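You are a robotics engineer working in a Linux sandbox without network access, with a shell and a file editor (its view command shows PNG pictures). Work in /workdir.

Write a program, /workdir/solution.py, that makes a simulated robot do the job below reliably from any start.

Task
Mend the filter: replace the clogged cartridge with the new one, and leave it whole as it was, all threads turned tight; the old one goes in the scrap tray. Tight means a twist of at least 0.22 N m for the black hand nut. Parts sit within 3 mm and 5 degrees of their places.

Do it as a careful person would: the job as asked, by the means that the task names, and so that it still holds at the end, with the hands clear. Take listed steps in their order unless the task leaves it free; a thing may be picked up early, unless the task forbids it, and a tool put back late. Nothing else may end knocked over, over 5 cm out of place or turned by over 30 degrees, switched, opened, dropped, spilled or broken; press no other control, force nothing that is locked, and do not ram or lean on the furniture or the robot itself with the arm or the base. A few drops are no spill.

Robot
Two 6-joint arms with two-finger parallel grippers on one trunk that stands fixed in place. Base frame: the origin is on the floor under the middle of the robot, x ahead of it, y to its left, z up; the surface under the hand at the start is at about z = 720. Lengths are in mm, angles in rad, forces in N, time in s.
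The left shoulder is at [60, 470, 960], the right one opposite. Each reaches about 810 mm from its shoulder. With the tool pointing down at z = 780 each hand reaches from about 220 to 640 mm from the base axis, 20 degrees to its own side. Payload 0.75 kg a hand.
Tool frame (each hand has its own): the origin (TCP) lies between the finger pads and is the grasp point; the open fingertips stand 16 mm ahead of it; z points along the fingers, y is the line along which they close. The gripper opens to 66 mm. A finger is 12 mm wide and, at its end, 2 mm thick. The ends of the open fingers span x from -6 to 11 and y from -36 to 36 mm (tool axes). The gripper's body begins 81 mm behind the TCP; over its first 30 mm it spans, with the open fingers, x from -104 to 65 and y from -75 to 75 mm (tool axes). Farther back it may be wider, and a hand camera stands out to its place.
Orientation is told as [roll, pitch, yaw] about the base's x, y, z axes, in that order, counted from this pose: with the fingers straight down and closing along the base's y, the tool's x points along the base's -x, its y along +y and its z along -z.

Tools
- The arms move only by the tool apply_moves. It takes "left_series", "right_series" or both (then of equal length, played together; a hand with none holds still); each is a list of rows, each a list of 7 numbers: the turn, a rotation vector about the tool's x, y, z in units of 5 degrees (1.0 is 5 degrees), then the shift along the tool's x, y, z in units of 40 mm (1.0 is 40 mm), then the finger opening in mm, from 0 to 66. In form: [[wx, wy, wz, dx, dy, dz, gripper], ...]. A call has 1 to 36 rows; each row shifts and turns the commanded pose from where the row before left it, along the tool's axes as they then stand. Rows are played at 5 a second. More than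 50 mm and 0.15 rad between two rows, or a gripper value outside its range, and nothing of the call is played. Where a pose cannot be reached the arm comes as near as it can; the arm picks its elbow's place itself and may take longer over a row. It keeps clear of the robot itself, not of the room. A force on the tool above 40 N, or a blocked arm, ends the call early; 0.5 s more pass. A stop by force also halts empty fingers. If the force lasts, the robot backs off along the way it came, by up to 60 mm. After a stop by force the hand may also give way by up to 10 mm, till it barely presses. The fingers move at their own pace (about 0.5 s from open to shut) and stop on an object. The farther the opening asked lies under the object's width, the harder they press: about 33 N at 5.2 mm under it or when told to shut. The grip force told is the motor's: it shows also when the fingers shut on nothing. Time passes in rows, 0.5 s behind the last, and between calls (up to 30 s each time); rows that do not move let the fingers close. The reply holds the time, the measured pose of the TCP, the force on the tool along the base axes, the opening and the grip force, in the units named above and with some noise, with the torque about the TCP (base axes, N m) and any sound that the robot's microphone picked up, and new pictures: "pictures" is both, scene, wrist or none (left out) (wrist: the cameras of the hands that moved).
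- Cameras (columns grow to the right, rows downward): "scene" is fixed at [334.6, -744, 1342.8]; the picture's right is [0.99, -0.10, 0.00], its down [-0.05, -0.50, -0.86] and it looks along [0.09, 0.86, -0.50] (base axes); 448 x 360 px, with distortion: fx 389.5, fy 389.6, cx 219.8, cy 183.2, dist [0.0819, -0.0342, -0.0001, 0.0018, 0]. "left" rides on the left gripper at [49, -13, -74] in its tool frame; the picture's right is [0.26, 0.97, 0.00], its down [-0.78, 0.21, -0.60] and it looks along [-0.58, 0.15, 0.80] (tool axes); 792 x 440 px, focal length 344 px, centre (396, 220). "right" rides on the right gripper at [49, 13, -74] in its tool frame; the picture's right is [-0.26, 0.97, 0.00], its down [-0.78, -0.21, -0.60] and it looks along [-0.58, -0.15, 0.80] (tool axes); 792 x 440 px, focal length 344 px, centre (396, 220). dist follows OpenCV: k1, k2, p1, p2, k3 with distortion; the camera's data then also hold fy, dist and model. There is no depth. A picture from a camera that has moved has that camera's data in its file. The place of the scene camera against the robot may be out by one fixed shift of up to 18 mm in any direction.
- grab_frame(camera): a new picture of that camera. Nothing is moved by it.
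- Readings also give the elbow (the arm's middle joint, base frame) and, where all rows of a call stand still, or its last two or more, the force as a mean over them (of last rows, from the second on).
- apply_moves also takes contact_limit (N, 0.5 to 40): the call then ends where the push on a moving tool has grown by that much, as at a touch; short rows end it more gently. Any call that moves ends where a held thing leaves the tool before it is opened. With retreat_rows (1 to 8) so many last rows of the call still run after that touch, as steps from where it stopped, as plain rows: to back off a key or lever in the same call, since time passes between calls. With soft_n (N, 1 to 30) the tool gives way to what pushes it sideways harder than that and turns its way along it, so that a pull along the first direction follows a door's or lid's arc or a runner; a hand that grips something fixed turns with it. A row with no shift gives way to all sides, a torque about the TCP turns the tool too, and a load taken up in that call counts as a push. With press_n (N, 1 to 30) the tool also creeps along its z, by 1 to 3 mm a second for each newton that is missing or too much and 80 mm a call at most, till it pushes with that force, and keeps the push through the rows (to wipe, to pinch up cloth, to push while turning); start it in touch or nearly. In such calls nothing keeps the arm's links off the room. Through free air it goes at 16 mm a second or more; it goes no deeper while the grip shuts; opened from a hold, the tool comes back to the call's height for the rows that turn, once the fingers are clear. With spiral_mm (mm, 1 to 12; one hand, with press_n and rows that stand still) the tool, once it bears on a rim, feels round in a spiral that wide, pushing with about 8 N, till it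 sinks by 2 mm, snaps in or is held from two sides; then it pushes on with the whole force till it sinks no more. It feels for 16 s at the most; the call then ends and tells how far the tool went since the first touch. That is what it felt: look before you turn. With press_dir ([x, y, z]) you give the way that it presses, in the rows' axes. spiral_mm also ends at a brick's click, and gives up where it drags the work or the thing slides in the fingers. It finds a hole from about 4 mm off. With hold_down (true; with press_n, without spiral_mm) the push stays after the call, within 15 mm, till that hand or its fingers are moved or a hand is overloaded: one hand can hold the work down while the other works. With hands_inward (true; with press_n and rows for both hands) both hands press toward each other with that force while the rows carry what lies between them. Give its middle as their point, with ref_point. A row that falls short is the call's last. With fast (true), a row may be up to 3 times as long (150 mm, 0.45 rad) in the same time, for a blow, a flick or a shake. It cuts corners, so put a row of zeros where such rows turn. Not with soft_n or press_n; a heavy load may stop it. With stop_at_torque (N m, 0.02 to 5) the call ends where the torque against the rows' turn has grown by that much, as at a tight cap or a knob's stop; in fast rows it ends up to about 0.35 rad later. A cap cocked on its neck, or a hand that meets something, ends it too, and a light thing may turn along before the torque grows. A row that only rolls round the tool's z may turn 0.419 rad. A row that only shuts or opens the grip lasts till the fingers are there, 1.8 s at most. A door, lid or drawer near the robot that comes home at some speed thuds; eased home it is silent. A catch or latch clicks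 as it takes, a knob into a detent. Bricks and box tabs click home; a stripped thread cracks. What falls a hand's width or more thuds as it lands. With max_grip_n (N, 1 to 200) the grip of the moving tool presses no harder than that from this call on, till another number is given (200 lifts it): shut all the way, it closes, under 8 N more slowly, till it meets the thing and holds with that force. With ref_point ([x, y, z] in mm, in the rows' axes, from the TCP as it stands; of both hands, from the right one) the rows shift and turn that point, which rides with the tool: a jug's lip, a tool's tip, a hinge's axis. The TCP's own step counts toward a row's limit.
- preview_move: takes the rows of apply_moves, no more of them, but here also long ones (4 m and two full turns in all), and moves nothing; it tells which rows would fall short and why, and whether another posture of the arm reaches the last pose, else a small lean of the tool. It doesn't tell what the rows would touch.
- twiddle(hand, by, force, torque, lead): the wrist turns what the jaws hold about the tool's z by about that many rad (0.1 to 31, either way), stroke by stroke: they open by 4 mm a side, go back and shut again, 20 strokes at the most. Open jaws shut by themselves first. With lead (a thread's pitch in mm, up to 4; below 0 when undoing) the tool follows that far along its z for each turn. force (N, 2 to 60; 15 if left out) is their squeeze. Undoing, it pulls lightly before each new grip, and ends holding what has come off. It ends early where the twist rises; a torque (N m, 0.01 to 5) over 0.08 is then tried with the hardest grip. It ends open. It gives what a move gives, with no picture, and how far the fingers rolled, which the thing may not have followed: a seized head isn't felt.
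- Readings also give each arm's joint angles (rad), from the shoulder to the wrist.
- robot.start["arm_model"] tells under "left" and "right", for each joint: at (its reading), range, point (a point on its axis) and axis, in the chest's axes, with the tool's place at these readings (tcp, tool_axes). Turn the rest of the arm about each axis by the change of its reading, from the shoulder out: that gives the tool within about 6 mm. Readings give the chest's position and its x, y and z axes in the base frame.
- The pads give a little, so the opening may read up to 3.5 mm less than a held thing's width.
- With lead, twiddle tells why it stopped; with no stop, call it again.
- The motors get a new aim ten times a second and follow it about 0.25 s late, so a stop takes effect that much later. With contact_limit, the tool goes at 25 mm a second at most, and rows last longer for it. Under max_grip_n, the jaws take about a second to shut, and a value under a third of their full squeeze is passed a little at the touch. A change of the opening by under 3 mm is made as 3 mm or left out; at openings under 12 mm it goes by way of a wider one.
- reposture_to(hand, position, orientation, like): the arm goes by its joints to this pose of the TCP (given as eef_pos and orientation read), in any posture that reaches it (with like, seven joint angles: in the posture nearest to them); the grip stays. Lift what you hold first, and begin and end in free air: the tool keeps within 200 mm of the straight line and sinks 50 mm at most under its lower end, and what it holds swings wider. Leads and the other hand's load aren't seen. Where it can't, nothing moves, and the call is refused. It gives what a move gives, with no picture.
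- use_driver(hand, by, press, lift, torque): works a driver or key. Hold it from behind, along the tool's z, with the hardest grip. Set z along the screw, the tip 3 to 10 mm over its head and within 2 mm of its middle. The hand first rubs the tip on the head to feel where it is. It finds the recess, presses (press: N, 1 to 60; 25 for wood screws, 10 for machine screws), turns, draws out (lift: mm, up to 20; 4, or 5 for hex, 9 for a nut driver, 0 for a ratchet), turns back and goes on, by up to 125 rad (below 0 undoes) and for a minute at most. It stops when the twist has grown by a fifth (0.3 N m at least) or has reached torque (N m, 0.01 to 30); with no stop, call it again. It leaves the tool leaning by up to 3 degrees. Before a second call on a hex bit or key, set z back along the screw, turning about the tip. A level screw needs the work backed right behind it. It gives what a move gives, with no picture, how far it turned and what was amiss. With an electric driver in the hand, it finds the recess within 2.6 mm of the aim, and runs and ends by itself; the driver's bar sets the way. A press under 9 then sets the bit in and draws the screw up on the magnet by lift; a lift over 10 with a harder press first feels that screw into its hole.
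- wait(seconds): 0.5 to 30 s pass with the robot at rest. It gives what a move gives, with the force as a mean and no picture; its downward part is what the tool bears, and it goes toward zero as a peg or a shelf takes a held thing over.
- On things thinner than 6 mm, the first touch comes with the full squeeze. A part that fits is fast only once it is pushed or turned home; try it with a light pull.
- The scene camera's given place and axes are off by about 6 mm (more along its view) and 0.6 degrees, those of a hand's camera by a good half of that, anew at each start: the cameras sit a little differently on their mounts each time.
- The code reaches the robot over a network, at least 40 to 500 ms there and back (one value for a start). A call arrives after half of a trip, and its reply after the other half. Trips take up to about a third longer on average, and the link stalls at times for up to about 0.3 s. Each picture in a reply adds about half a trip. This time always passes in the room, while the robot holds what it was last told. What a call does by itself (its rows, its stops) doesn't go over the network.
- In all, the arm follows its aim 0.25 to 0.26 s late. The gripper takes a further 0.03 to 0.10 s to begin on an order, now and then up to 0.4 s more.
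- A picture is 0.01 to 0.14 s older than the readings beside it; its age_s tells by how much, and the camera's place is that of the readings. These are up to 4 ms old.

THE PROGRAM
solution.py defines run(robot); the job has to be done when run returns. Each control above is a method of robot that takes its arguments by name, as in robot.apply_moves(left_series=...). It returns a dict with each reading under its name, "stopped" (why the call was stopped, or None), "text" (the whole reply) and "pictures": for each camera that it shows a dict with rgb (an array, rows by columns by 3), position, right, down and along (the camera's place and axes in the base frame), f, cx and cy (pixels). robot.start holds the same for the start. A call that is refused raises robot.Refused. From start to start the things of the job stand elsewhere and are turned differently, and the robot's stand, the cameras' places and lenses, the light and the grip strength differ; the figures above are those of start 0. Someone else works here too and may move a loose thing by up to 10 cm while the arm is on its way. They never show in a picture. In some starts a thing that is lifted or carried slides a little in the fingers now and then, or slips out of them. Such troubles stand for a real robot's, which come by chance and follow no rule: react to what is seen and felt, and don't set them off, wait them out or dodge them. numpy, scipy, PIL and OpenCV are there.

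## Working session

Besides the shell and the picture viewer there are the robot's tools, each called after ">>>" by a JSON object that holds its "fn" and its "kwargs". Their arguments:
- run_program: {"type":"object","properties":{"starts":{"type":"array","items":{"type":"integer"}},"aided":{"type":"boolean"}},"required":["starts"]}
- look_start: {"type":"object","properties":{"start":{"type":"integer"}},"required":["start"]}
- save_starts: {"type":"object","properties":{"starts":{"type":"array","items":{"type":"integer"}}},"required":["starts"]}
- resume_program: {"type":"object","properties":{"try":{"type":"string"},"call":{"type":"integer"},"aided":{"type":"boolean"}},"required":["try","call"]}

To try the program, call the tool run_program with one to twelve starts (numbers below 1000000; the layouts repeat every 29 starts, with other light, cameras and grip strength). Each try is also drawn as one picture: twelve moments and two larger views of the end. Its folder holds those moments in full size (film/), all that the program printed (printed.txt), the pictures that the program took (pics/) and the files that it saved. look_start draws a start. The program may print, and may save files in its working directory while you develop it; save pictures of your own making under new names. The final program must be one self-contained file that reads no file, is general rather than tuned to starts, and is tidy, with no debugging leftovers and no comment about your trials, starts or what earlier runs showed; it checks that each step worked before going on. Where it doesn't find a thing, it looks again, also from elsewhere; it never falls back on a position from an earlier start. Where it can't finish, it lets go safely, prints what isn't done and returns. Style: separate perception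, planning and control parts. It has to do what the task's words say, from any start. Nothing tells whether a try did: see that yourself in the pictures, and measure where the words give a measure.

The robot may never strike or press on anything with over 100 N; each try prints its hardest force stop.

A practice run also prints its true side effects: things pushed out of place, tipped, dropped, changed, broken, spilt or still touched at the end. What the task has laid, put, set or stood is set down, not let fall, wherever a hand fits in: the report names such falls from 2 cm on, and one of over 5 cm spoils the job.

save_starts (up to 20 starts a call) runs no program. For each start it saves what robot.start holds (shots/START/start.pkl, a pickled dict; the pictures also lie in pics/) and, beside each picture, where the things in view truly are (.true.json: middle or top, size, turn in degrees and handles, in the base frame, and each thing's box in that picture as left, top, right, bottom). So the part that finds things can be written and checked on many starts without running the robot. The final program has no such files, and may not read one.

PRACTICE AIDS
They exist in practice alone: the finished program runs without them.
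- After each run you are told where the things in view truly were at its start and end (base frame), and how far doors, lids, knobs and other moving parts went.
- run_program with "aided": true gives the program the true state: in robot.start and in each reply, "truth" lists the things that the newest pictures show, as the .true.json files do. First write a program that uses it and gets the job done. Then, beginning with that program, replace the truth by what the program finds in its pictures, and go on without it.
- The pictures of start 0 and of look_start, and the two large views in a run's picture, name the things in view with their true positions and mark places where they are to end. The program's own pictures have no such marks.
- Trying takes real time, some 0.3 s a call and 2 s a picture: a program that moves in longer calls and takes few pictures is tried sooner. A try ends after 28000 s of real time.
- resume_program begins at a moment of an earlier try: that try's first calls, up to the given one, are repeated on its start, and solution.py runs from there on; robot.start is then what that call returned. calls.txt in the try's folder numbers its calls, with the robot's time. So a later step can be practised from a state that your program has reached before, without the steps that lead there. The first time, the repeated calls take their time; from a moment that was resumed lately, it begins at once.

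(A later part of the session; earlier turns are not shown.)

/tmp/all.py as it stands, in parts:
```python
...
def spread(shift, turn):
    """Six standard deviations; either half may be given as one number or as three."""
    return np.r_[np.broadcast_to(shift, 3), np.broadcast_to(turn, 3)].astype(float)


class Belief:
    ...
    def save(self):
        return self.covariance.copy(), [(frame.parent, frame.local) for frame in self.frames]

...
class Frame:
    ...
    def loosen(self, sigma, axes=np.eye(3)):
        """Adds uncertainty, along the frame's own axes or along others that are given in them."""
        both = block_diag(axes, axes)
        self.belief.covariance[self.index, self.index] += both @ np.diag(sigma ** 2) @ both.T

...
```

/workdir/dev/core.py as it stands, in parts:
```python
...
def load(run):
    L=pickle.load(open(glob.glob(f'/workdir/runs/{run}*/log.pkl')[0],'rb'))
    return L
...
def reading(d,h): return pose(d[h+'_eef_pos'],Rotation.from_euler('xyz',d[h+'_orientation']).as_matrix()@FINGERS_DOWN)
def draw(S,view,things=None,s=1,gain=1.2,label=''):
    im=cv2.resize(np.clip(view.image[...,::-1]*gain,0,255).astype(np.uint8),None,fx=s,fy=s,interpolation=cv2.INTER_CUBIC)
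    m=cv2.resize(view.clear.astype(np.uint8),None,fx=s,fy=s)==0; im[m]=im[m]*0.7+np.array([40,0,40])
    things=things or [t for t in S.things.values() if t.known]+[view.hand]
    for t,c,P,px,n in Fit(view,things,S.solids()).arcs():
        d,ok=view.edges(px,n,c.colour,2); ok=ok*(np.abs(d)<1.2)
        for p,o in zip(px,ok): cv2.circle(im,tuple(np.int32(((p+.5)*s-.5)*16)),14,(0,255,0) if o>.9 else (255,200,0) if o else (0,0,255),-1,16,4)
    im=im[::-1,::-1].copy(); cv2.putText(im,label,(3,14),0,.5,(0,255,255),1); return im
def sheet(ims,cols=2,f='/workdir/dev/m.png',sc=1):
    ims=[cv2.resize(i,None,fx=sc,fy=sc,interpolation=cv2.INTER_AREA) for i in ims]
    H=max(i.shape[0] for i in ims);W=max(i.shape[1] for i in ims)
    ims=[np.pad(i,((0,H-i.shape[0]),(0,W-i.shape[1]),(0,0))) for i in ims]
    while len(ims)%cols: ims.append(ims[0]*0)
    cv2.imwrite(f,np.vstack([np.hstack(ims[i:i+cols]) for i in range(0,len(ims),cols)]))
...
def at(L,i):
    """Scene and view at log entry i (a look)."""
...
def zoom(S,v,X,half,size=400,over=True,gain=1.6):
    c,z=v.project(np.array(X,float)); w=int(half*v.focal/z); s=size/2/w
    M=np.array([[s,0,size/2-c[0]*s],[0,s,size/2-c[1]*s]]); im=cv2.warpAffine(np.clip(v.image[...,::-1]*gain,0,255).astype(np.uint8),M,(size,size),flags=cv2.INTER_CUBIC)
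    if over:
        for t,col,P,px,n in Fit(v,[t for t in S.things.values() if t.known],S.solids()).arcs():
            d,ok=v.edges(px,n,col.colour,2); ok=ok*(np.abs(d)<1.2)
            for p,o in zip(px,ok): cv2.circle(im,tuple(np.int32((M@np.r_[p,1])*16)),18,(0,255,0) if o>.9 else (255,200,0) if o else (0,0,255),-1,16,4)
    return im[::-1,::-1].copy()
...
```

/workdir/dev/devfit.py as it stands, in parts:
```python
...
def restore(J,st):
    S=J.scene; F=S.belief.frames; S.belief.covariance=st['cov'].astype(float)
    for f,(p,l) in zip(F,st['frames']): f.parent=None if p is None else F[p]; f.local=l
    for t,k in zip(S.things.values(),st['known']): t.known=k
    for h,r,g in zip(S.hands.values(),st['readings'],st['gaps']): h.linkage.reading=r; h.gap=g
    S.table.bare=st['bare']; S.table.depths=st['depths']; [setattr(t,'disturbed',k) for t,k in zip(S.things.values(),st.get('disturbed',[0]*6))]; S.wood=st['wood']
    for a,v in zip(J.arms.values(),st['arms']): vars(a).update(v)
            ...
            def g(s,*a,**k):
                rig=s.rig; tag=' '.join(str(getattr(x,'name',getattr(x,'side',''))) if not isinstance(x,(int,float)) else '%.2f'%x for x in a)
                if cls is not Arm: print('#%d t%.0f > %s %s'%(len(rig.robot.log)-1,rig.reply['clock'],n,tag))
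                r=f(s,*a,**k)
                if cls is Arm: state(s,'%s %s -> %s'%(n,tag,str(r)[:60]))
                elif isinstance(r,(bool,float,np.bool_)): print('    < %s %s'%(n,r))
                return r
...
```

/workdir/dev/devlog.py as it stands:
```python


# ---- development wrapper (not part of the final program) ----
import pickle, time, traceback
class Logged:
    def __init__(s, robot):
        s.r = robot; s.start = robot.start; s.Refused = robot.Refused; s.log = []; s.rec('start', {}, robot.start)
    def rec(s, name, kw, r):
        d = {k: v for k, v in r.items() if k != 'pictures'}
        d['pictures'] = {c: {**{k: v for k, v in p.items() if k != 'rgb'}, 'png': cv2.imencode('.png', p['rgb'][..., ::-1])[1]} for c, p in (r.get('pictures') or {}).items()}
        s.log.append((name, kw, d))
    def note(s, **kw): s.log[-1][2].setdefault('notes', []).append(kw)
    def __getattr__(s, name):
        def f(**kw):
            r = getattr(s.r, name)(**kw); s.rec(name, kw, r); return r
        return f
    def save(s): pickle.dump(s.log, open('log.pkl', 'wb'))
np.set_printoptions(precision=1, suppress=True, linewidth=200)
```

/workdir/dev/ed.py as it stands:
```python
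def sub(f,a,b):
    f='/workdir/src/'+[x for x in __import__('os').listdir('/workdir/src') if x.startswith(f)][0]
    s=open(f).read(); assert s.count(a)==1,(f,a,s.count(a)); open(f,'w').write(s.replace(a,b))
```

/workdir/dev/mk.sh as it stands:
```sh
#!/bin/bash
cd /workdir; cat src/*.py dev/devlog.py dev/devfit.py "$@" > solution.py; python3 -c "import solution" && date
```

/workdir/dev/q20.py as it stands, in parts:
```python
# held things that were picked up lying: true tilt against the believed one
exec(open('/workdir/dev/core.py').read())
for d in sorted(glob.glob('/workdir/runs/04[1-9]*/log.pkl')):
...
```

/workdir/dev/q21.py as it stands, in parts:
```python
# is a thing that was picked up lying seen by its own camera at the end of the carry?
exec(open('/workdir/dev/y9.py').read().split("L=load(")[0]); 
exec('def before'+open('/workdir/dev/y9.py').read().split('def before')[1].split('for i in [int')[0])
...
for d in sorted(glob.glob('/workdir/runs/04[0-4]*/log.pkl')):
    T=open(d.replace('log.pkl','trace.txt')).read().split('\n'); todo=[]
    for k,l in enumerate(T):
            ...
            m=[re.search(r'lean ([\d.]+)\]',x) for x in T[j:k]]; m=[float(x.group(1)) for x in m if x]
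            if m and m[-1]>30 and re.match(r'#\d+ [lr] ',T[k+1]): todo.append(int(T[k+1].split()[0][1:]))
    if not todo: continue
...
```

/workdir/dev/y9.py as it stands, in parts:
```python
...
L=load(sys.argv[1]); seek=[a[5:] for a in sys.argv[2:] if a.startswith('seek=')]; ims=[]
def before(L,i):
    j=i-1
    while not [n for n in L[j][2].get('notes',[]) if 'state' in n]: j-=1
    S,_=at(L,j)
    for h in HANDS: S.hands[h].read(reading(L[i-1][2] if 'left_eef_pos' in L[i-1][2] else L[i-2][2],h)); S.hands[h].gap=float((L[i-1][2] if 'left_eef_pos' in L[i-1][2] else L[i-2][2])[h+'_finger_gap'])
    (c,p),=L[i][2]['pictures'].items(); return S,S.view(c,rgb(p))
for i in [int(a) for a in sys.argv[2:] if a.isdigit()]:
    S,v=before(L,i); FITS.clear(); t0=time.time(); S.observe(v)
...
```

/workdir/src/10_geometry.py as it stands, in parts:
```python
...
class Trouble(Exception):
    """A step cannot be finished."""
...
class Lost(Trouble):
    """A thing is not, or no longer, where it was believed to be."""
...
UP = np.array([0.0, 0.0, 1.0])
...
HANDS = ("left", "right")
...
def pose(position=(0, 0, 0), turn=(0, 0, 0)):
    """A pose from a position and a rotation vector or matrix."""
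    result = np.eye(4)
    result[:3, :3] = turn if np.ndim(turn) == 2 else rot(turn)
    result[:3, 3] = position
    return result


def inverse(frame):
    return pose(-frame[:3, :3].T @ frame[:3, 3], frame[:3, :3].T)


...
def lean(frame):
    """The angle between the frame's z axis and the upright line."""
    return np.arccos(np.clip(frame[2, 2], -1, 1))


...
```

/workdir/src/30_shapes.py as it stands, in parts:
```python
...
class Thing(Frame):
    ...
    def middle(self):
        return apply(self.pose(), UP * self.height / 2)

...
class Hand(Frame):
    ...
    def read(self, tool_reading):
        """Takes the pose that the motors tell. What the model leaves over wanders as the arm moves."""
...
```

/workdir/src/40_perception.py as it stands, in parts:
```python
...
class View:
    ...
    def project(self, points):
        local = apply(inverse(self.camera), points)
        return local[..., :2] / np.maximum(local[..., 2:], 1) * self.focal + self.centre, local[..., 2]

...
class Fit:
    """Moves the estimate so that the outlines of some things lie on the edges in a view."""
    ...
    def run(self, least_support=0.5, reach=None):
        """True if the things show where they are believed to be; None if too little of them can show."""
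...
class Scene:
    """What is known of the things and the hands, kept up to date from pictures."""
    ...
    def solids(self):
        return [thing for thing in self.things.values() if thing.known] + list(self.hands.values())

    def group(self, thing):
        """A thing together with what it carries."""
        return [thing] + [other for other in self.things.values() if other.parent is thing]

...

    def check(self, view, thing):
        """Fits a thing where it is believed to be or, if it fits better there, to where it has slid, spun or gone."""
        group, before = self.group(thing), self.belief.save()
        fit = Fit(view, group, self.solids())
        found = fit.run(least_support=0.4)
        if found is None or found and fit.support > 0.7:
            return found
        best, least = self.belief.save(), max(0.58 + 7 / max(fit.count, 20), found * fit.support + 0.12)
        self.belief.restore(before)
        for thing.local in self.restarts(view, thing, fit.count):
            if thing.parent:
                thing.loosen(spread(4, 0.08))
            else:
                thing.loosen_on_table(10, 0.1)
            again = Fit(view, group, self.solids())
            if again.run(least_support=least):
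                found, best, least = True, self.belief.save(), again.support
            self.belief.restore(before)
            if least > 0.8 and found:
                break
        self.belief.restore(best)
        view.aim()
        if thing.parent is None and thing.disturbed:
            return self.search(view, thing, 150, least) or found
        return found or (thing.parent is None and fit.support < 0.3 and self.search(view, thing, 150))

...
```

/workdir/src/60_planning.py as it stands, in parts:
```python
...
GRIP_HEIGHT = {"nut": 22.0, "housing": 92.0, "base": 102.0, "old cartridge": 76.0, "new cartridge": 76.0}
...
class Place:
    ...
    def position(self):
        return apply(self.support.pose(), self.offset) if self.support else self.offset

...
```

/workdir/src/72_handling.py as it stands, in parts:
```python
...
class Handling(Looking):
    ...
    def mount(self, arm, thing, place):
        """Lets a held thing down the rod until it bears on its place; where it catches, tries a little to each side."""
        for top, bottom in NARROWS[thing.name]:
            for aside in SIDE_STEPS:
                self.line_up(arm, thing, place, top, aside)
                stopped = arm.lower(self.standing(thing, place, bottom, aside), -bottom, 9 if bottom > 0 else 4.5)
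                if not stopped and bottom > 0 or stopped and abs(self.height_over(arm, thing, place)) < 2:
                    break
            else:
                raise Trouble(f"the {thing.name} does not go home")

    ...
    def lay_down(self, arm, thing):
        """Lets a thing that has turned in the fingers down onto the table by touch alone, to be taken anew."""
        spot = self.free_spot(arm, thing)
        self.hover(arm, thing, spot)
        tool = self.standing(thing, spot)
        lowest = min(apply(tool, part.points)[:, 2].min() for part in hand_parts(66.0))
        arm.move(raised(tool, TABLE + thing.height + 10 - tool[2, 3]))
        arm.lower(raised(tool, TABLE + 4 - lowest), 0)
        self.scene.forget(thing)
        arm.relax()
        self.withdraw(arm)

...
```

```bash
cd /workdir; export OMP_NUM_THREADS=1; grep -H "\[nut .*lean \([5-9]\|[1-9][0-9]\)\.[0-9]\]" runs/04[078]_*/trace.txt | sed 's/runs.//;s/.trace.txt//' | cut -c1-230; cat > dev/q22.py <<'E'
# jumps of the in-hand pose between looks
exec(open('/workdir/dev/core.py').read())
for d in sorted(sum((glob.glob('/workdir/runs/%s*/log.pkl'%p) for p in sys.argv[1:]),[])):
    L=pickle.load(open(d,'rb')); prev=None; T={l.split()[0]:l for l in open(d.replace('log.pkl','trace.txt')) if l[0]=='#' and l.split()[1] in 'lr'}
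    for i,(nm,kw,r) in enumerate(L):
        st=[n['state'] for n in r.get('notes',[]) if 'state' in n]
        if not st: continue
        S=Scene(); F=S.belief.frames
        for f,(p,l) in zip(F,st[-1]['frames']): f.parent=None if p is None else F[p]; f.local=l
        held=[t for t in S.things.values() if isinstance(t.parent,Hand)]
        if not held: prev=None; continue
        t=held[0]; g=inverse(t.local); now=(t.name,g)
        ref=prev[1] if prev and prev[0]==t.name else None
        if ref is not None:
            dp=g[:3,3]-ref[:3,3]; da=np.degrees(lean(ref@inverse(g)))
        else: dp=g[:3,3]-UP*GRIP_HEIGHT[t.name]; da=0
        if (np.linalg.norm(dp)>3.5 or da>4) and not t.name.startswith('x'):
            print(d.split('/')[-2],i,t.name[:3],'first' if ref is None else '',dp,'%.0fdeg'%da,' | '.join(x.strip() for x in T.get('#%d'%i,'').split('   [')[0].split(None,2)[-1].split('|') if x.strip()[:3]==t.name[:3])[:110])
        prev=now
E
python3 dev/q22.py 040 047 048
```

```text
047_start4005:#326 r base 235 0.80 1.4 | nut 83 0.62 0.3 | nut NO 98 0.68 4.0 | nut 101 0.75 4.6 | nut NO 83 0.67 3.8   [nut [ -4.   -0.1 151.3] lean 18.0]
047_start4005:#327 l base 44 0.75 0.6 | tray 132 0.94 0.8   [nut [ -3.9  -0.1 151.3] lean 18.0]
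047_start4007:#162 l base 206 0.90 1.9 | nut 94 0.63 2.6 | nut 120 0.80 3.8 | nut 119 0.82 4.7 | tray 72 1.00 1.3   [nut [ -0.6   4.  166.7] lean 16.7]
048_start1022:#324 l base 266 0.84 0.8 | nut 83 0.54 0.8 | nut 101 0.88 2.7   [nut [ -0.3   1.8 152.7] lean 11.9]
048_start1022:#325 r base 50 0.78 0.1 | tray 40 0.72 0.2   [nut [ -0.3   1.8 152.7] lean 11.9]
048_start2004:#370 r base 238 0.84 0.5 | nut NO 79 0.05 0.1 | nut 106 0.73 4.4 | nut 104 0.80 3.8 | nut NO 94 0.76 4.1 | tray 152 0.95 0.9   [nut [  3.3   2.8 160.3] lean 16.0]
048_start2004:#372 l base 53 0.59 0.4 | base NO 47 0.55 0.2 | nut NO 19 0.36 0.1 | nut NO 14 0.61 1.0 | nut NO 16 0.41 2.5 | nut NO 24 0.13 2.8 | tray 129 0.97 1.1   [nut [  3.2   2.6 160.7] lean 16.1]
040_start2001 129 nut  [ 0.9 -3.   2.9] 3deg nut NO 80 0.27 0.9 | nut 87 0.75 1.8 | nut NO 88 0.56 2.2 | nut NO 91 0.48 3.5
040_start2001 308 hou  [-0.9  0.   5.5] 2deg hous NO 166 0.37 7.8 | hous 184 0.80 1.7 | hous NO 183 0.79 1.4 | hous NO 207 0.31 1.7 | hous NO 134 0.23 0.8 
040_start2002 151 hou  [-1.4 -5.   3.1] 2deg hous 34 0.64 0.4 | hous NO 36 0.72 0.3 | hous 32 0.81 1.6
040_start2002 153 hou  [ 2.1  5.1 -2.7] 2deg hous 174 0.87 1.6
040_start2006 171 hou  [-0.2 -1.1  4.3] 1deg hous NO 173 0.15 1.6 | hous 167 0.78 1.0 | hous NO 217 0.57 1.5 | hous NO 177 0.70 3.4 | hous NO 179 0.64 5.8 
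040_start2006 203 old  [-0.   0.   4.3] 0deg old NO 247 0.35 1.4 | old 242 0.80 1.1 | old 243 0.80 1.3
047_start4000 228 new  [ 0.7  0.1 10.8] 2deg new NO 193 0.39 2.5 | new NO 197 0.55 0.5 | new 172 0.88 0.8
047_start4002 167 hou  [ 0.5 -1.6 15.7] 1deg hous NO 186 0.26 2.0 | hous 189 0.83 3.5
047_start4003 262 new first [ -0.   -0.  -24.8] 0deg new 308 0.84 0.6
047_start4005 326 nut  [-0.1  2.8  0.5] 18deg nut 83 0.62 0.3 | nut NO 98 0.68 4.0 | nut 101 0.75 4.6 | nut NO 83 0.67 3.8
047_start4006 144 nut  [ 1.1  0.3 -3.6] 2deg nut 81 0.53 2.4 | nut 88 0.85 1.0
047_start4006 209 old  [0.3 0.6 4.8] 0deg old 251 0.46 1.2 | old 246 0.77 1.2 | old 245 0.78 1.1 | old NO 242 0.78 3.3 | old NO 228 0.23 1.9 | old NO 22
047_start4007 158 nut first [-1.5  0.   3.8] 0deg 
047_start4007 162 nut  [ 2.3  0.2 -2.7] 16deg nut 94 0.63 2.6 | nut 120 0.80 3.8 | nut 119 0.82 4.7
047_start4010 156 hou  [ 0.2 -0.6  7.3] 1deg hous NO 163 0.27 2.0 | hous 208 0.74 1.7 | hous 206 0.74 0.5 | hous NO 206 0.74 2.7 | hous NO 177 0.49 5.0 | h
047_start4010 181 old first [-0.7 -1.1 29. ] 0deg old 63 0.63 2.1 | old 64 0.76 1.1 | old NO 63 0.66 1.7 | old NO 60 0.74 2.9 | old 22 0.82 1.1
047_start4010 183 old  [ 0.6 -2.1 -2.9] 1deg old 60 0.65 1.4 | old NO 60 0.76 3.4 | old NO 61 0.63 1.8 | old NO 45 0.54 0.2 | old NO 46 0.50 0.2 | old NO 4
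047_start4011 139 nut  [ 0.5 -2.2  1.6] 4deg nut NO 86 0.22 0.5 | nut 94 0.69 1.6 | nut NO 93 0.64 2.1 | nut NO 105 0.38 3.5
047_start4011 271 hou  [-0.3  0.7  6.6] 1deg hous NO 176 0.13 1.0 | hous 179 0.86 1.6
048_start10 192 hou first [ 3.3 -3.7  2.5] 0deg hous 35 0.63 0.6 | hous 33 0.79 0.5 | hous 34 0.80 1.9 | hous NO 22 0.65 3.2
048_start1022 324 nut  [ 0.6  1.9 -0.6] 12deg nut 83 0.54 0.8 | nut 101 0.88 2.7
048_start1025 227 new  [-0.  -0.1  4.4] 1deg new 191 0.43 0.9 | new 182 0.99 1.1
048_start1042 249 new  [-0.  -0.3  4.3] 1deg new 193 0.41 1.3 | new 174 0.84 1.2
048_start2004 213 old  [0.8 0.5 5.9] 1deg old 232 0.41 0.7 | old 214 0.86 1.4
048_start2004 298 hou first [-3.9  3.9  1.5] 0deg hous 186 0.51 3.0 | hous NO 186 0.28 1.0 | hous NO 195 0.45 2.6 | hous NO 191 0.26 2.6 | hous NO 165 0.27 2.7 
048_start2004 347 hou  [ 1.  -1.6  6.5] 1deg hous 144 0.94 3.9
048_start2004 368 nut first [1.4 1.6 3. ] 0deg nut 89 0.40 3.4 | nut NO 95 0.63 1.5 | nut NO 96 0.49 1.7 | nut NO 87 0.39 2.1
048_start2004 370 nut  [3.7 2.1 9.8] 16deg nut NO 79 0.05 0.1 | nut 106 0.73 4.4 | nut 104 0.80 3.8 | nut NO 94 0.76 4.1
```

```bash
cd /workdir; export OMP_NUM_THREADS=1; python3 - <<'E'
exec(open('/workdir/dev/ed.py').read())
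sub('40','''                thing.loosen(spread(4, 0.08))
''','''                thing.loosen(spread(4, 0.08 if thing.taken_lying else (0.025, 0.025, 0.08)))
''')
sub('72','''                raise Trouble(f"the {thing.name} does not go home")''','''                raise Lost(thing, "does not go home")''')
sub('72','''"""Lets a thing that has turned in the fingers down onto the table by touch alone, to be taken anew."""''','''"""Lets a thing that may sit askew in the fingers down onto the table by touch alone, to be taken anew."""''')
E
for a in "047_start4005 326" "047_start4007 162" "048_start1022 324" "048_start2004 370" "047_start4002 167" "047_start4000 228" "047_start4011 139" "040_start2001 129"; do python3 dev/y9.py $a | cut -c1-220; done
cat > dev/q23.py <<'E'
# looks at which a thing on the table was not confirmed: what does a fine-only fit give?
exec(open('/workdir/dev/y9.py').read().split("L=load(")[0]); 
exec('def before'+open('/workdir/dev/y9.py').read().split('def before')[1].split('for i in [int')[0])
import re
for d in sorted(sum((glob.glob('/workdir/runs/%s*/log.pkl'%p) for p in sys.argv[1:]),[])):
    todo=[]
    for l in open(d.replace('log.pkl','trace.txt')):
        if re.match(r'#\d+ [lr] ',l):
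            fits=[x.split() for x in l.split('   [')[0].split(None,2)[-1].split('|')]
            for n in ('nut','hous','new','base','tray'):
                f=[x for x in fits if x and x[0]==n]
                if f and f[0][1]=='NO' and int(f[0][2])>60 and not any(x[1]!='NO' and float(x[2])>.55 for x in f) and '[%s'%n[:3] not in l: todo.append((int(l.split()[0][1:]),n,' '.join(f[0][2:])))
    if not todo: continue
    L=pickle.load(open(d,'rb'))
    for i,n,was in todo:
        S,v=before(L,i); t=[t for t in S.things.values() if t.name.startswith(n)][0]
        if t.parent or not t.known: continue
        FITS.clear(); Fit(v,S.group(t),S.solids()).run(.0,reach=3); print(d.split('/')[-2],i,n,was,'->',FITS)
E
python3 dev/q23.py 040 047 048
```

```text
326 5 base 233 0.77 3.3 | nut 82 0.68 0.3 | nut NO 82 0.65 2.1 | nut NO 83 0.63 4.2 | nut NO 82 0.62 0.2 [nut [376.3 -31.5 884.4] 0.2] 0.6s
162 4 tray 72 1.00 1.3 | base 206 0.90 1.9 | nut 103 0.88 1.1 | nut 94 0.63 2.6 [nut [502.  132.2 900. ] 1.3] 0.5s
324 5 base 264 0.84 0.9 | nut 84 0.70 1.6 | nut NO 84 0.65 2.8 | nut NO 83 0.54 4.6 | nut 84 0.48 0.7 [nut [402.7  44.6 885.9] 2.3] 0.7s
370 4 tray 152 0.95 0.9 | base 238 0.84 0.5 | nut 88 0.82 2.4 | nut NO 79 0.05 0.1 [nut [374.4 -29.7 894. ] 0.5] 0.6s
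167 3 base 40 1.00 1.2 | hous 190 0.82 3.6 | hous NO 186 0.26 2.0 [hou [ 485.2 -134.4  926.8] 0.2] 0.5s
228 4 new 173 0.88 1.3 | tray 148 0.77 1.0 | new NO 199 0.54 0.9 | new NO 193 0.39 2.5 [new [ 457.2 -116.8  923.8] 1.3] 0.9s
139 5 base 34 0.75 0.3 | nut 94 0.69 2.3 | nut NO 96 0.65 2.4 | nut NO 102 0.32 3.9 | nut NO 86 0.22 0.5 [nut [ 473.  -369.1  899. ] 2.8] 0.7s
129 6 base 33 0.97 0.3 | new 98 0.96 0.8 | nut 86 0.73 1.9 | nut NO 87 0.72 2.2 | nut NO 90 0.46 3.5 | nut NO 80 0.27 0.9 [nut [ 363.3 -289.7  897. ] 1.7] 0.7s
040_start2000 286 tray 70 0.34 0.8 -> ['tray 71 0.38 0.8']
040_start2001 276 hous 153 0.00 0.0 -> ['hous 153 0.00 0.0']
040_start2004 21 tray 88 0.18 1.3 -> ['tray 127 0.56 0.7']
040_start2011 221 tray 91 0.33 0.5 -> ['tray 92 0.37 1.1']
040_start2011 226 tray 94 0.29 0.6 -> ['tray 99 0.37 1.0']
047_start4000 25 base 109 0.17 1.4 -> []
047_start4001 25 base 65 0.24 0.8 -> ['base 69 0.28 0.6']Traceback (most recent call last):
  File "/workdir/dev/q23.py", line 16, in <module>
    S,v=before(L,i); t=[t for t in S.things.values() if t.name.startswith(n)][0]
        ~~~~~~^^^^^
  File "<string>", line 5, in before
  File "<string>", line 8, in reading
KeyError: 'left_eef_pos'
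```

```bash
cd /workdir; export OMP_NUM_THREADS=1; python3 - <<'E'
s=open('/workdir/dev/y9.py').read()
a=s.index("    for h in HANDS: S.hands[h].read("); b=s.index("    (c,p),=L[i]")
s=s[:a]+"    r=next(L[k][2] for k in range(i-1,-1,-1) if 'left_eef_pos' in L[k][2])\n    for h in HANDS: S.hands[h].read(reading(r,h)); S.hands[h].gap=float(r[h+'_finger_gap'])\n"+s[b:]
open('/workdir/dev/y9.py','w').write(s)
E
sed -i "s/('nut','hous','new','base','tray')/('nut','hous','new')/" dev/q23.py; python3 dev/q23.py 040 047 048; cat > /tmp/t.py <<'E'
exec(open('/workdir/dev/core.py').read())
ims=[]
for r,i,n in (('040_start2001',276,'housing'),):
    L=load(r); S,v=at(L,i); ims.append(draw(S,v,label=str(i)))
E
grep -h "^#13[6-9]\|^#140" runs/048_start3004/trace.txt | cut -c1-100
```

```text
040_start2001 276 hous 153 0.00 0.0 -> ['hous 153 0.00 0.0']
#136 lower  20.00 -> True [ 382.1 -409.8  743. ] Fz 0.3 Tz -0.07 gap 35.6 q5 -0.004 
#136 t304 > let_go right nut
#140 r nut NO 111 0.27 0.5 | nut NO 112 0.30 0.2 | nut NO 111 0.27 0.6 | nut NO 100 0.04 0.2 | nut 4
#140 t308 > recover 
```

```bash
cd /workdir; export OMP_NUM_THREADS=1; cat > /tmp/t.py <<'E'
exec(open('/workdir/dev/core.py').read()); exec(open('/workdir/dev/devfit.py').read().split('def snapshot')[0])
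L=load('048_start3004'); ims=[]
for reach in (None,3,2):
    S,v=at(L,140); t=S.things['nut']; FITS.clear(); Fit(v,[t],S.solids()).run(.0,reach=reach); print(reach,FITS,t.position()); ims.append(zoom(S,v,t.middle(),30,270))
S,v=at(L,140); c,z=v.project(S.things['nut'].middle()); w=int(30*v.focal/z); c=c.astype(int)
ims.append(cv2.resize(np.dstack([v.maps['dark'],v.maps['pale'],v.maps['brown']])[c[1]-w:c[1]+w,c[0]-w:c[0]+w]*255,(270,270)).astype(np.uint8)[::-1,::-1])
sheet(ims,cols=4)
E
python3 /tmp/t.py
```

```text
None ['nut 111 0.29 0.4'] [ 382.9 -410.1  720. ]
3 ['nut 137 0.72 0.7'] [ 382.6 -409.9  720. ]
2 ['nut 130 0.73 0.6'] [ 382.6 -409.9  720. ]
```

View /workdir/dev/m.png

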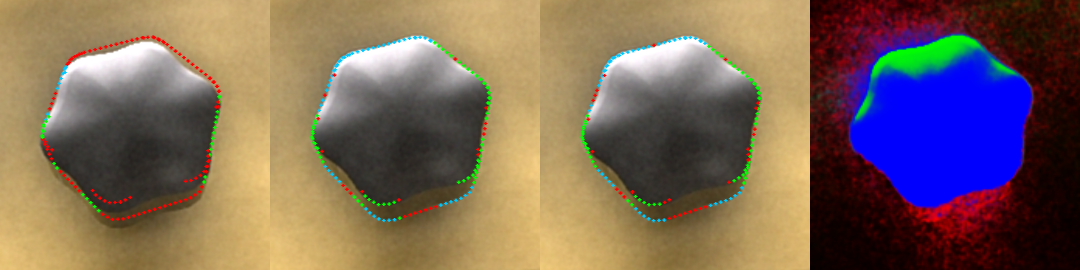

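```bash
cd /workdir; export OMP_NUM_THREADS=1; python3 - <<'E'
exec(open('/workdir/dev/ed.py').read())
sub('40','''    def check(self, view, thing):
        """Fits a thing where it is believed to be or, if it fits better there, to where it has slid, spun or gone."""
        group, before = self.group(thing), self.belief.save()
        fit = Fit(view, group, self.solids())
        found = fit.run(least_support=0.4)
''','''    def check(self, view, thing):
        """Fits a thing where it is believed to be or, if it fits better there, to where it has slid, spun or gone."""
        group, before = self.group(thing), self.belief.save()
        fit = Fit(view, group, self.solids())
        # The nut's sides mirror the table, which misleads a wide search for its colour; so a close one goes first.
        found = thing.name == "nut" and fit.run(least_support=0.62, reach=3) or fit.run(least_support=0.4)
''')
E
cat > dev/q24.py <<'E'
# replay every look at the free or held nut: old against new check
exec(open('/workdir/dev/y9.py').read().split("L=load(")[0]); 
exec('def before'+open('/workdir/dev/y9.py').read().split('def before')[1].split('for i in [int')[0])
out=[]
for d in sorted(sum((glob.glob('/workdir/runs/%s*/log.pkl'%p) for p in sys.argv[1:]),[])):
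    L=pickle.load(open(d,'rb'))
    for i,(nm,kw,r) in enumerate(L):
        if not [n for n in r.get('notes',[]) if 'state' in n] or i<60: continue
        S,v=before(L,i); t=S.things['nut']; S2,_=at(L,i)
        if isinstance(t.parent,Thing) or not t.known or type(t.parent)!=type(S2.things['nut'].parent): continue
        if v.project(t.middle())[1]>230: continue
        sv=S.belief.save(); res=[]
        for reach in (3,None):
            f=Fit(v,[t],S.solids()); ok=f.run(0,reach); res+=[f.support,f.count,(inverse(v.hand.pose())@t.pose())@[0,0,22,1]]; S.belief.restore(sv)
        if res[1]>40: out.append((res[0],res[3],np.linalg.norm(res[2]-res[5]),t.parent is not None,d.split('/')[-2],i))
A=np.array([o[:4] for o in out]); np.set_printoptions(precision=2)
for held in (0,1):
    B=A[A[:,3]==held]; ok=B[:,0]>=.62
    print('held' if held else 'table',len(B),'fine ok',ok.sum(),'fine better by .1:',(ok&(B[:,0]>B[:,1]+.1)).sum(),'wide better by .1:',(ok&(B[:,1]>B[:,0]+.1)).sum(),'dist pct',np.percentile(B[ok,2],[50,90,100]))
for o in out:
    if o[0]>=.62 and o[1]>o[0]+.08: print('%.2f %.2f %.1f'%o[:3],*o[3:])
E
(python3 dev/q24.py 047 > /tmp/a.txt & python3 dev/q24.py 048 > /tmp/b.txt; wait); cat /tmp/a.txt /tmp/b.txt
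```

```text
table 41 fine ok 40 fine better by .1: 0 wide better by .1: 0 dist pct [0.01 0.03 0.07]
held 72 fine ok 59 fine better by .1: 0 wide better by .1: 2 dist pct [0.01 0.05 0.36]
0.66 0.77 0.3 True 047_start4008 158
0.78 0.87 0.1 True 047_start4009 139
0.62 0.73 0.3 True 047_start4011 135
table 25 fine ok 24 fine better by .1: 0 wide better by .1: 0 dist pct [0.01 0.06 0.21]
held 75 fine ok 61 fine better by .1: 0 wide better by .1: 0 dist pct [0.01 0.08 0.18]
```

```bash
cd /workdir; grep -n "reach=3" src/40_perception.py | cut -c1-140; dev/mk.sh dev/full.py; cp -r src bak/src_1230d
```

```text
463:        found = thing.name == "nut" and fit.run(least_support=0.62, reach=3) or fit.run(least_support=0.4)
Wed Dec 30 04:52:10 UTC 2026
```

>>> {"fn": "run_program", "kwargs": {"starts": [4012,4013,4014,4015,4016,4017,4018,4019,4020,4021,4022,4023]}}

```text
start 4012: the program ran to its end; ended at 718 s after 406 calls; force stops 0; side effects: none; picture: runs/049_start4012/film.png
truly, at the start (base frame, mm): water filter base middle [414.0, 44.0, 797.0], turned -68.0 degrees; new cartridge middle [599.0, -105.0, 770.0], turned 66.0 degrees; clear filter housing middle [390.0, 81.0, 805.0], turned -68.0 degrees; black hand nut middle [390.0, 81.0, 877.0], turned -68.0 degrees; clogged cartridge middle [390.0, 81.0, 804.0], turned -68.0 degrees; scrap tray middle [610.0, 140.0, 737.0], turned -87.0 degrees
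truly, at the end (base frame, mm): water filter base middle [412.0, 45.0, 797.0], turned -69.0 degrees; new cartridge middle [388.0, 81.0, 804.0], turned 92.0 degrees; clear filter housing middle [389.0, 81.0, 805.0], turned -65.0 degrees; black hand nut middle [388.0, 81.0, 877.0], turned -22.0 degrees; clogged cartridge middle [613.0, 138.0, 774.0], turned -52.0 degrees; filter scrap top [610.0, 140.0, 724.0], turned -87.0 degrees
settles [25  8  2  2  1  2] calls 407 t 718.1
#397 twist 0.35 | #398 twist 0.47 | The filter is mended.
AT []

start 4013: the program ran to its end; ended at 843 s after 491 calls; force stops 0; side effects: none; picture: runs/049_start4013/film.png
truly, at the start (base frame, mm): water filter base middle [439.0, -14.0, 797.0], turned -76.0 degrees; new cartridge middle [400.0, -295.0, 770.0], turned -80.0 degrees; clear filter housing middle [419.0, 25.0, 805.0], turned -76.0 degrees; black hand nut middle [419.0, 26.0, 877.0], turned -76.0 degrees; clogged cartridge middle [419.0, 25.0, 804.0], turned -76.0 degrees; filter scrap top [560.0, 190.0, 724.0], turned -87.0 degrees; scrap tray middle [560.0, 190.0, 737.0], turned -87.0 degrees
truly, at the end (base frame, mm): water filter base middle [441.0, -6.0, 797.0], turned -69.0 degrees; new cartridge middle [417.0, 31.0, 804.0], turned 155.0 degrees; clear filter housing middle [417.0, 30.0, 805.0], turned -59.0 degrees; black hand nut middle [417.0, 31.0, 877.0], turned 103.0 degrees; clogged cartridge middle [563.0, 190.0, 774.0], turned -50.0 degrees; filter scrap top [560.0, 190.0, 724.0], turned -87.0 degrees
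settles [30 11  7  1  0  3] calls 492 t 842.7
Trouble: the old cartridge has slipped out of the fingers | #470 twist 0.32 | #471 twist 0.49 | The filter is mended.
AT ['#232']

start 4014: the program ran to its end; ended at 805 s after 430 calls; force stops 0; side effects: none; picture: runs/049_start4014/film.png
truly, at the start (base frame, mm): water filter base middle [441.0, -273.0, 797.0], turned -122.0 degrees; new cartridge middle [529.0, -64.0, 770.0], turned -27.0 degrees; clear filter housing middle [456.0, -232.0, 805.0], turned -122.0 degrees; black hand nut middle [456.0, -232.0, 877.0], turned -122.0 degrees; clogged cartridge middle [456.0, -232.0, 804.0], turned -122.0 degrees; filter scrap top [610.0, 190.0, 724.0], turned -87.0 degrees; scrap tray middle [610.0, 190.0, 737.0], turned -87.0 degrees
truly, at the end (base frame, mm): water filter base middle [439.0, -272.0, 797.0], turned -119.0 degrees; new cartridge middle [452.0, -231.0, 804.0], turned -40.0 degrees; clear filter housing middle [452.0, -230.0, 805.0], turned -116.0 degrees; black hand nut middle [452.0, -231.0, 877.0], turned 3.0 degrees; clogged cartridge middle [613.0, 190.0, 774.0], turned -68.0 degrees; filter scrap top [610.0, 190.0, 724.0], turned -87.0 degrees
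settles [22  9  7  5] calls 431 t 804.8
#423 twist 0.56 | The filter is mended.
AT []

start 4015: the program ran to its end; ended at 790 s after 432 calls; force stops 0; side effects: none; picture: runs/049_start4015/film.png
truly, at the start (base frame, mm): water filter base middle [346.0, -227.0, 797.0], turned -134.0 degrees; new cartridge middle [373.0, -46.0, 770.0], turned 110.0 degrees; clear filter housing middle [369.0, -190.0, 805.0], turned -134.0 degrees; black hand nut middle [369.0, -190.0, 877.0], turned -134.0 degrees; clogged cartridge middle [369.0, -190.0, 804.0], turned -134.0 degrees; filter scrap top [460.0, 140.0, 724.0], turned -87.0 degrees; scrap tray middle [460.0, 140.0, 737.0], turned -87.0 degrees; leaflet middle [648.0, -196.0, 853.0], turned -108.0 degrees
truly, at the end (base frame, mm): water filter base middle [347.0, -225.0, 797.0], turned -137.0 degrees; new cartridge middle [371.0, -189.0, 804.0], turned 94.0 degrees; clear filter housing middle [371.0, -189.0, 805.0], turned -136.0 degrees; black hand nut middle [371.0, -189.0, 877.0], turned 25.0 degrees; clogged cartridge middle [464.0, 139.0, 774.0], turned -81.0 degrees; filter scrap top [460.0, 140.0, 724.0], turned -87.0 degrees; scrap tray middle [460.0, 140.0, 737.0], turned -87.0 degrees
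settles [26  8  3  5  1] calls 433 t 790.0
#64 twist -0.12 | #410 twist 0.12 | #425 twist 0.46 | The filter is mended.
AT []

start 4016: the program ran to its end; ended at 797 s after 404 calls; force stops 0; side effects: none; picture: runs/049_start4016/film.png
truly, at the start (base frame, mm): water filter base middle [334.0, -253.0, 797.0], turned -116.0 degrees; new cartridge middle [498.0, -166.0, 770.0], turned 131.0 degrees; clear filter housing middle [345.0, -211.0, 805.0], turned -116.0 degrees; black hand nut middle [345.0, -211.0, 877.0], turned -116.0 degrees; clogged cartridge middle [345.0, -211.0, 804.0], turned -116.0 degrees; filter scrap top [346.0, -22.0, 724.0], turned -87.0 degrees; scrap tray middle [346.0, -22.0, 737.0], turned -87.0 degrees
truly, at the end (base frame, mm): water filter base middle [330.0, -244.0, 797.0], turned -123.0 degrees; new cartridge middle [346.0, -204.0, 804.0], turned 127.0 degrees; clear filter housing middle [345.0, -204.0, 805.0], turned -125.0 degrees; black hand nut middle [346.0, -204.0, 877.0], turned 18.0 degrees; clogged cartridge middle [348.0, -18.0, 774.0], turned -103.0 degrees; filter scrap top [346.0, -22.0, 724.0], turned -87.0 degrees
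settles [24  9 10] calls 405 t 797.0
#337 twist 0.15 | #397 twist 0.63 | The filter is mended.
AT []

start 4017: the program ran to its end; ended at 882 s after 504 calls; force stops 0; side effects: none; picture: runs/049_start4017/film.png
truly, at the start (base frame, mm): water filter base middle [507.0, 69.0, 797.0], turned -136.0 degrees; new cartridge middle [561.0, -261.0, 770.0], turned 149.0 degrees; clear filter housing middle [531.0, 105.0, 805.0], turned -136.0 degrees; black hand nut middle [531.0, 105.0, 877.0], turned -136.0 degrees; clogged cartridge middle [531.0, 105.0, 804.0], turned -136.0 degrees; filter scrap top [610.0, 290.0, 724.0], turned -87.0 degrees
truly, at the end (base frame, mm): water filter base middle [507.0, 69.0, 797.0], turned -131.0 degrees; new cartridge middle [529.0, 108.0, 804.0], turned -87.0 degrees; clear filter housing middle [529.0, 107.0, 805.0], turned -137.0 degrees; black hand nut middle [529.0, 107.0, 877.0], turned 69.0 degrees; clogged cartridge middle [610.0, 291.0, 774.0], turned -128.0 degrees; filter scrap top [610.0, 290.0, 724.0], turned -87.0 degrees
settles [20 13  7  3  2  7] calls 505 t 881.5
#483 twist 0.51 | The filter is mended.
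AT []

start 4018: the program ran to its end; ended at 720 s after 408 calls; force stops 0; side effects: none; picture: runs/049_start4018/film.png
truly, at the start (base frame, mm): water filter base middle [359.0, -20.0, 797.0], turned -134.0 degrees; new cartridge middle [451.0, -216.0, 770.0], turned 165.0 degrees; clear filter housing middle [382.0, 17.0, 805.0], turned -134.0 degrees; black hand nut middle [382.0, 17.0, 877.0], turned -134.0 degrees; clogged cartridge middle [382.0, 17.0, 804.0], turned -134.0 degrees; filter scrap top [560.0, 190.0, 724.0], turned -87.0 degrees; scrap tray middle [560.0, 190.0, 737.0], turned -87.0 degrees
truly, at the end (base frame, mm): water filter base middle [359.0, -17.0, 797.0], turned -132.0 degrees; new cartridge middle [381.0, 20.0, 804.0], turned -174.0 degrees; clear filter housing middle [381.0, 20.0, 805.0], turned -133.0 degrees; black hand nut middle [381.0, 20.0, 877.0], turned 21.0 degrees; clogged cartridge middle [562.0, 189.0, 774.0], turned -87.0 degrees; filter scrap top [560.0, 190.0, 724.0], turned -87.0 degrees
settles [25  5  7  0  2  1] calls 409 t 719.6
#401 twist 0.44 | The filter is mended.
AT []

start 4019: the program ran to its end; ended at 695 s after 396 calls; force stops 0; side effects: none; picture: runs/049_start4019/film.png
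truly, at the start (base frame, mm): water filter base middle [401.0, -185.0, 797.0], turned -116.0 degrees; new cartridge middle [536.0, -413.0, 770.0], turned 149.0 degrees; clear filter housing middle [412.0, -143.0, 805.0], turned -116.0 degrees; black hand nut middle [412.0, -143.0, 877.0], turned -116.0 degrees; clogged cartridge middle [412.0, -143.0, 804.0], turned -116.0 degrees; filter scrap top [510.0, 140.0, 724.0], turned -87.0 degrees; scrap tray middle [510.0, 140.0, 737.0], turned -87.0 degrees
truly, at the end (base frame, mm): water filter base middle [404.0, -190.0, 797.0], turned -115.0 degrees; new cartridge middle [414.0, -148.0, 804.0], turned -176.0 degrees; clear filter housing middle [414.0, -147.0, 805.0], turned -119.0 degrees; black hand nut middle [414.0, -147.0, 877.0], turned 49.0 degrees; clogged cartridge middle [512.0, 140.0, 774.0], turned -167.0 degrees; filter scrap top [510.0, 140.0, 724.0], turned -87.0 degrees; scrap tray middle [510.0, 140.0, 737.0], turned -87.0 degrees
settles [26 10  2  1  1] calls 397 t 695.0
#387 twist 0.41 | #388 twist 0.50 | The filter is mended.
AT []

start 4020: the program ran to its end; ended at 788 s after 442 calls; force stops 0; side effects: none; picture: runs/049_start4020/film.png
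truly, at the start (base frame, mm): water filter base middle [441.0, 5.0, 797.0], turned -110.0 degrees; new cartridge middle [511.0, -210.0, 770.0], turned -101.0 degrees; clear filter housing middle [447.0, 49.0, 805.0], turned -110.0 degrees; black hand nut middle [447.0, 49.0, 877.0], turned -110.0 degrees; clogged cartridge middle [447.0, 49.0, 804.0], turned -110.0 degrees; filter scrap top [560.0, 290.0, 724.0], turned -87.0 degrees; scrap tray middle [560.0, 290.0, 737.0], turned -87.0 degrees
truly, at the end (base frame, mm): water filter base middle [426.0, 12.0, 797.0], turned -116.0 degrees; new cartridge middle [437.0, 55.0, 804.0], turned -78.0 degrees; clear filter housing middle [436.0, 55.0, 805.0], turned -109.0 degrees; black hand nut middle [437.0, 55.0, 877.0], turned 62.0 degrees; clogged cartridge middle [563.0, 289.0, 774.0], turned -70.0 degrees; filter scrap top [560.0, 290.0, 724.0], turned -87.0 degrees; scrap tray middle [560.0, 290.0, 737.0], turned -87.0 degrees
settles [32  8  2  3  0  3] calls 443 t 787.5
#82 twist -0.12 | #420 twist 0.43 | The filter is mended.
AT []

start 4021: the program ran to its end; ended at 706 s after 411 calls; force stops 0; side effects: none; picture: runs/049_start4021/film.png
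truly, at the start (base frame, mm): water filter base middle [396.0, -87.0, 797.0], turned -77.0 degrees; new cartridge middle [547.0, -130.0, 770.0], turned 50.0 degrees; clear filter housing middle [377.0, -48.0, 805.0], turned -77.0 degrees; black hand nut middle [377.0, -48.0, 877.0], turned -77.0 degrees; clogged cartridge middle [377.0, -48.0, 804.0], turned -77.0 degrees; filter scrap top [560.0, 240.0, 724.0], turned -87.0 degrees; scrap tray middle [560.0, 240.0, 737.0], turned -87.0 degrees
truly, at the end (base frame, mm): water filter base middle [394.0, -86.0, 797.0], turned -73.0 degrees; new cartridge middle [373.0, -48.0, 804.0], turned 68.0 degrees; clear filter housing middle [373.0, -48.0, 805.0], turned -76.0 degrees; black hand nut middle [373.0, -48.0, 877.0], turned 84.0 degrees; clogged cartridge middle [563.0, 238.0, 774.0], turned -46.0 degrees; filter scrap top [560.0, 240.0, 724.0], turned -87.0 degrees
settles [26 10  2  4  1] calls 412 t 705.6
#404 twist 0.57 | The filter is mended.
AT []

start 4022: the program ran to its end; ended at 831 s after 439 calls; force stops 0; side effects: none; picture: runs/049_start4022/film.png
truly, at the start (base frame, mm): water filter base middle [361.0, -37.0, 797.0], turned -113.0 degrees; new cartridge middle [523.0, -115.0, 770.0], turned 85.0 degrees; clear filter housing middle [369.0, 6.0, 805.0], turned -113.0 degrees; black hand nut middle [369.0, 6.0, 877.0], turned -113.0 degrees; clogged cartridge middle [369.0, 6.0, 804.0], turned -113.0 degrees; filter scrap top [560.0, 90.0, 724.0], turned -87.0 degrees
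truly, at the end (base frame, mm): water filter base middle [362.0, -31.0, 797.0], turned -118.0 degrees; new cartridge middle [374.0, 11.0, 804.0], turned 102.0 degrees; clear filter housing middle [373.0, 11.0, 805.0], turned -103.0 degrees; black hand nut middle [373.0, 11.0, 877.0], turned 36.0 degrees; clogged cartridge middle [562.0, 91.0, 774.0], turned -86.0 degrees; filter scrap top [560.0, 90.0, 724.0], turned -87.0 degrees
settles [27  7  4  2  3  1] calls 440 t 831.0
Trouble: the old cartridge has slipped out of the fingers | #431 twist 0.31 | #432 twist 0.46 | The filter is mended.
AT ['#192']

start 4023: the program ran to its end; ended at 888 s after 413 calls; force stops 0; side effects: none; picture: runs/049_start4023/film.png
truly, at the start (base frame, mm): water filter base middle [406.0, 13.0, 797.0], turned -126.0 degrees; new cartridge middle [532.0, -149.0, 770.0], turned -138.0 degrees; clear filter housing middle [423.0, 53.0, 805.0], turned -126.0 degrees; black hand nut middle [423.0, 53.0, 877.0], turned -126.0 degrees; clogged cartridge middle [423.0, 53.0, 804.0], turned -126.0 degrees; filter scrap top [560.0, 290.0, 724.0], turned -87.0 degrees; scrap tray middle [560.0, 290.0, 737.0], turned -87.0 degrees
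truly, at the end (base frame, mm): water filter base middle [409.0, 16.0, 797.0], turned -127.0 degrees; new cartridge middle [428.0, 56.0, 804.0], turned -121.0 degrees; clear filter housing middle [428.0, 55.0, 805.0], turned -120.0 degrees; black hand nut middle [427.0, 55.0, 877.0], turned 9.0 degrees; clogged cartridge middle [564.0, 287.0, 774.0], turned -77.0 degrees; filter scrap top [560.0, 290.0, 724.0], turned -87.0 degrees; scrap tray middle [560.0, 290.0, 737.0], turned -87.0 degrees
settles [23  8  4  1  2  2] calls 414 t 887.8
#67 twist -0.14 | #406 twist 0.60 | The filter is mended.
AT []
```

```bash
cd /workdir; export OMP_NUM_THREADS=1; cat > /tmp/t.py <<'E'
exec(open('/workdir/dev/core.py').read())
ims=[]
L=load('047_start4003')
for i in (250,252,255,276):
    S,v=at(L,i); im=zoom(S,v,S.things['new cartridge'].middle(),70,300,False,1.15); cv2.putText(im,str(i),(3,14),0,.5,(0,255,255),1); ims.append(im)
sheet(ims,cols=4)
a=cv2.imread('/workdir/dev/m.png'); f=cv2.imread('/workdir/runs/047_start4003/film.png')[820:975,880:1110][::-1,::-1]
f=cv2.resize(f,None,fx=2.6,fy=2.6,interpolation=cv2.INTER_CUBIC); cv2.imwrite('/workdir/dev/m.png',np.vstack([a,np.pad(f,((0,0),(0,a.shape[1]-f.shape[1]),(0,0)))]))
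E
python3 /tmp/t.py; python3 - <<'E'
import json,glob
for f in glob.glob('/workdir/shots/0/pics/*scene.true.json'):
    for t in json.load(open(f))['things']:
        if 'cartridge' in t['name']: print(t)
E
```

```text
{'name': 'new cartridge', 'centre': [315.0, -67.0, 770.0], 'size': [44.0, 44.0, 100.0], 'yaw': 46.0, 'tilt': 0, 'foot_top_z': [720.0, 820.0], 'box': [175, 234, 197, 282]}
{'name': 'clogged cartridge', 'centre': [485.0, -136.0, 804.0], 'size': [44.0, 44.0, 100.0], 'yaw': -76.0, 'tilt': 0, 'foot_top_z': [754.0, 854.0], 'box': [257, 248, 280, 287]}
```

View /workdir/dev/m.png

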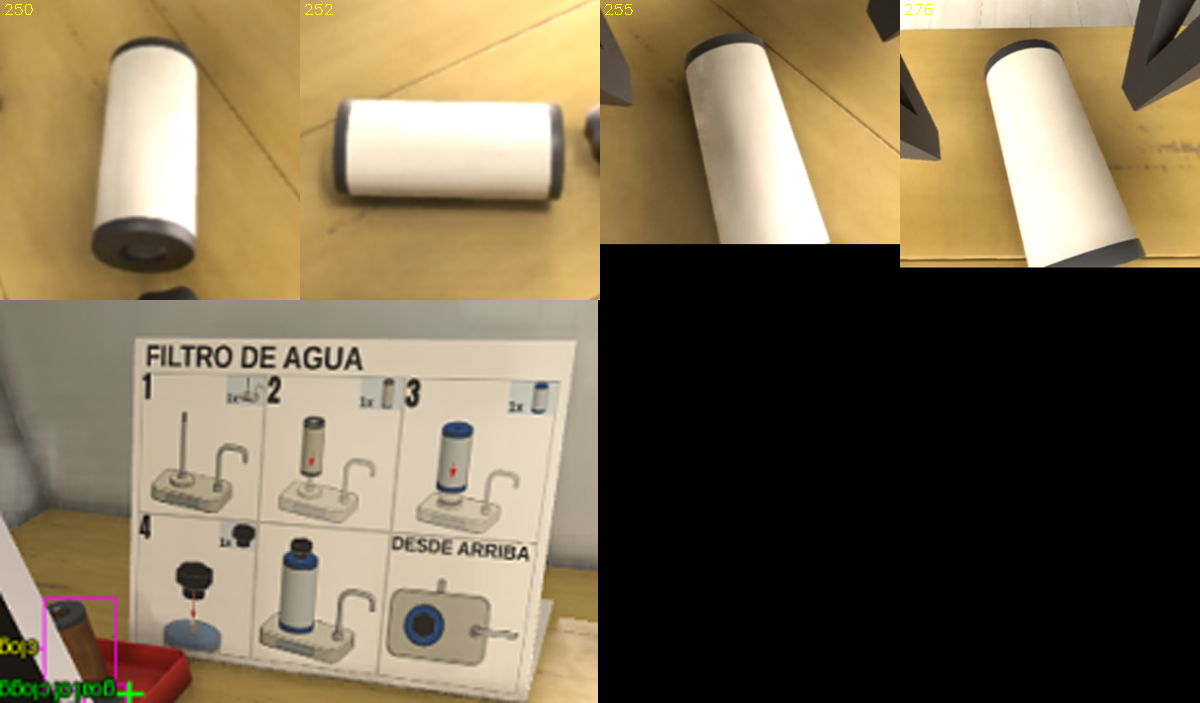

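```bash
cd /workdir; dev/mk.sh dev/full.py dev/inject3.py
```

```text
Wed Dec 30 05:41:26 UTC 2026
```

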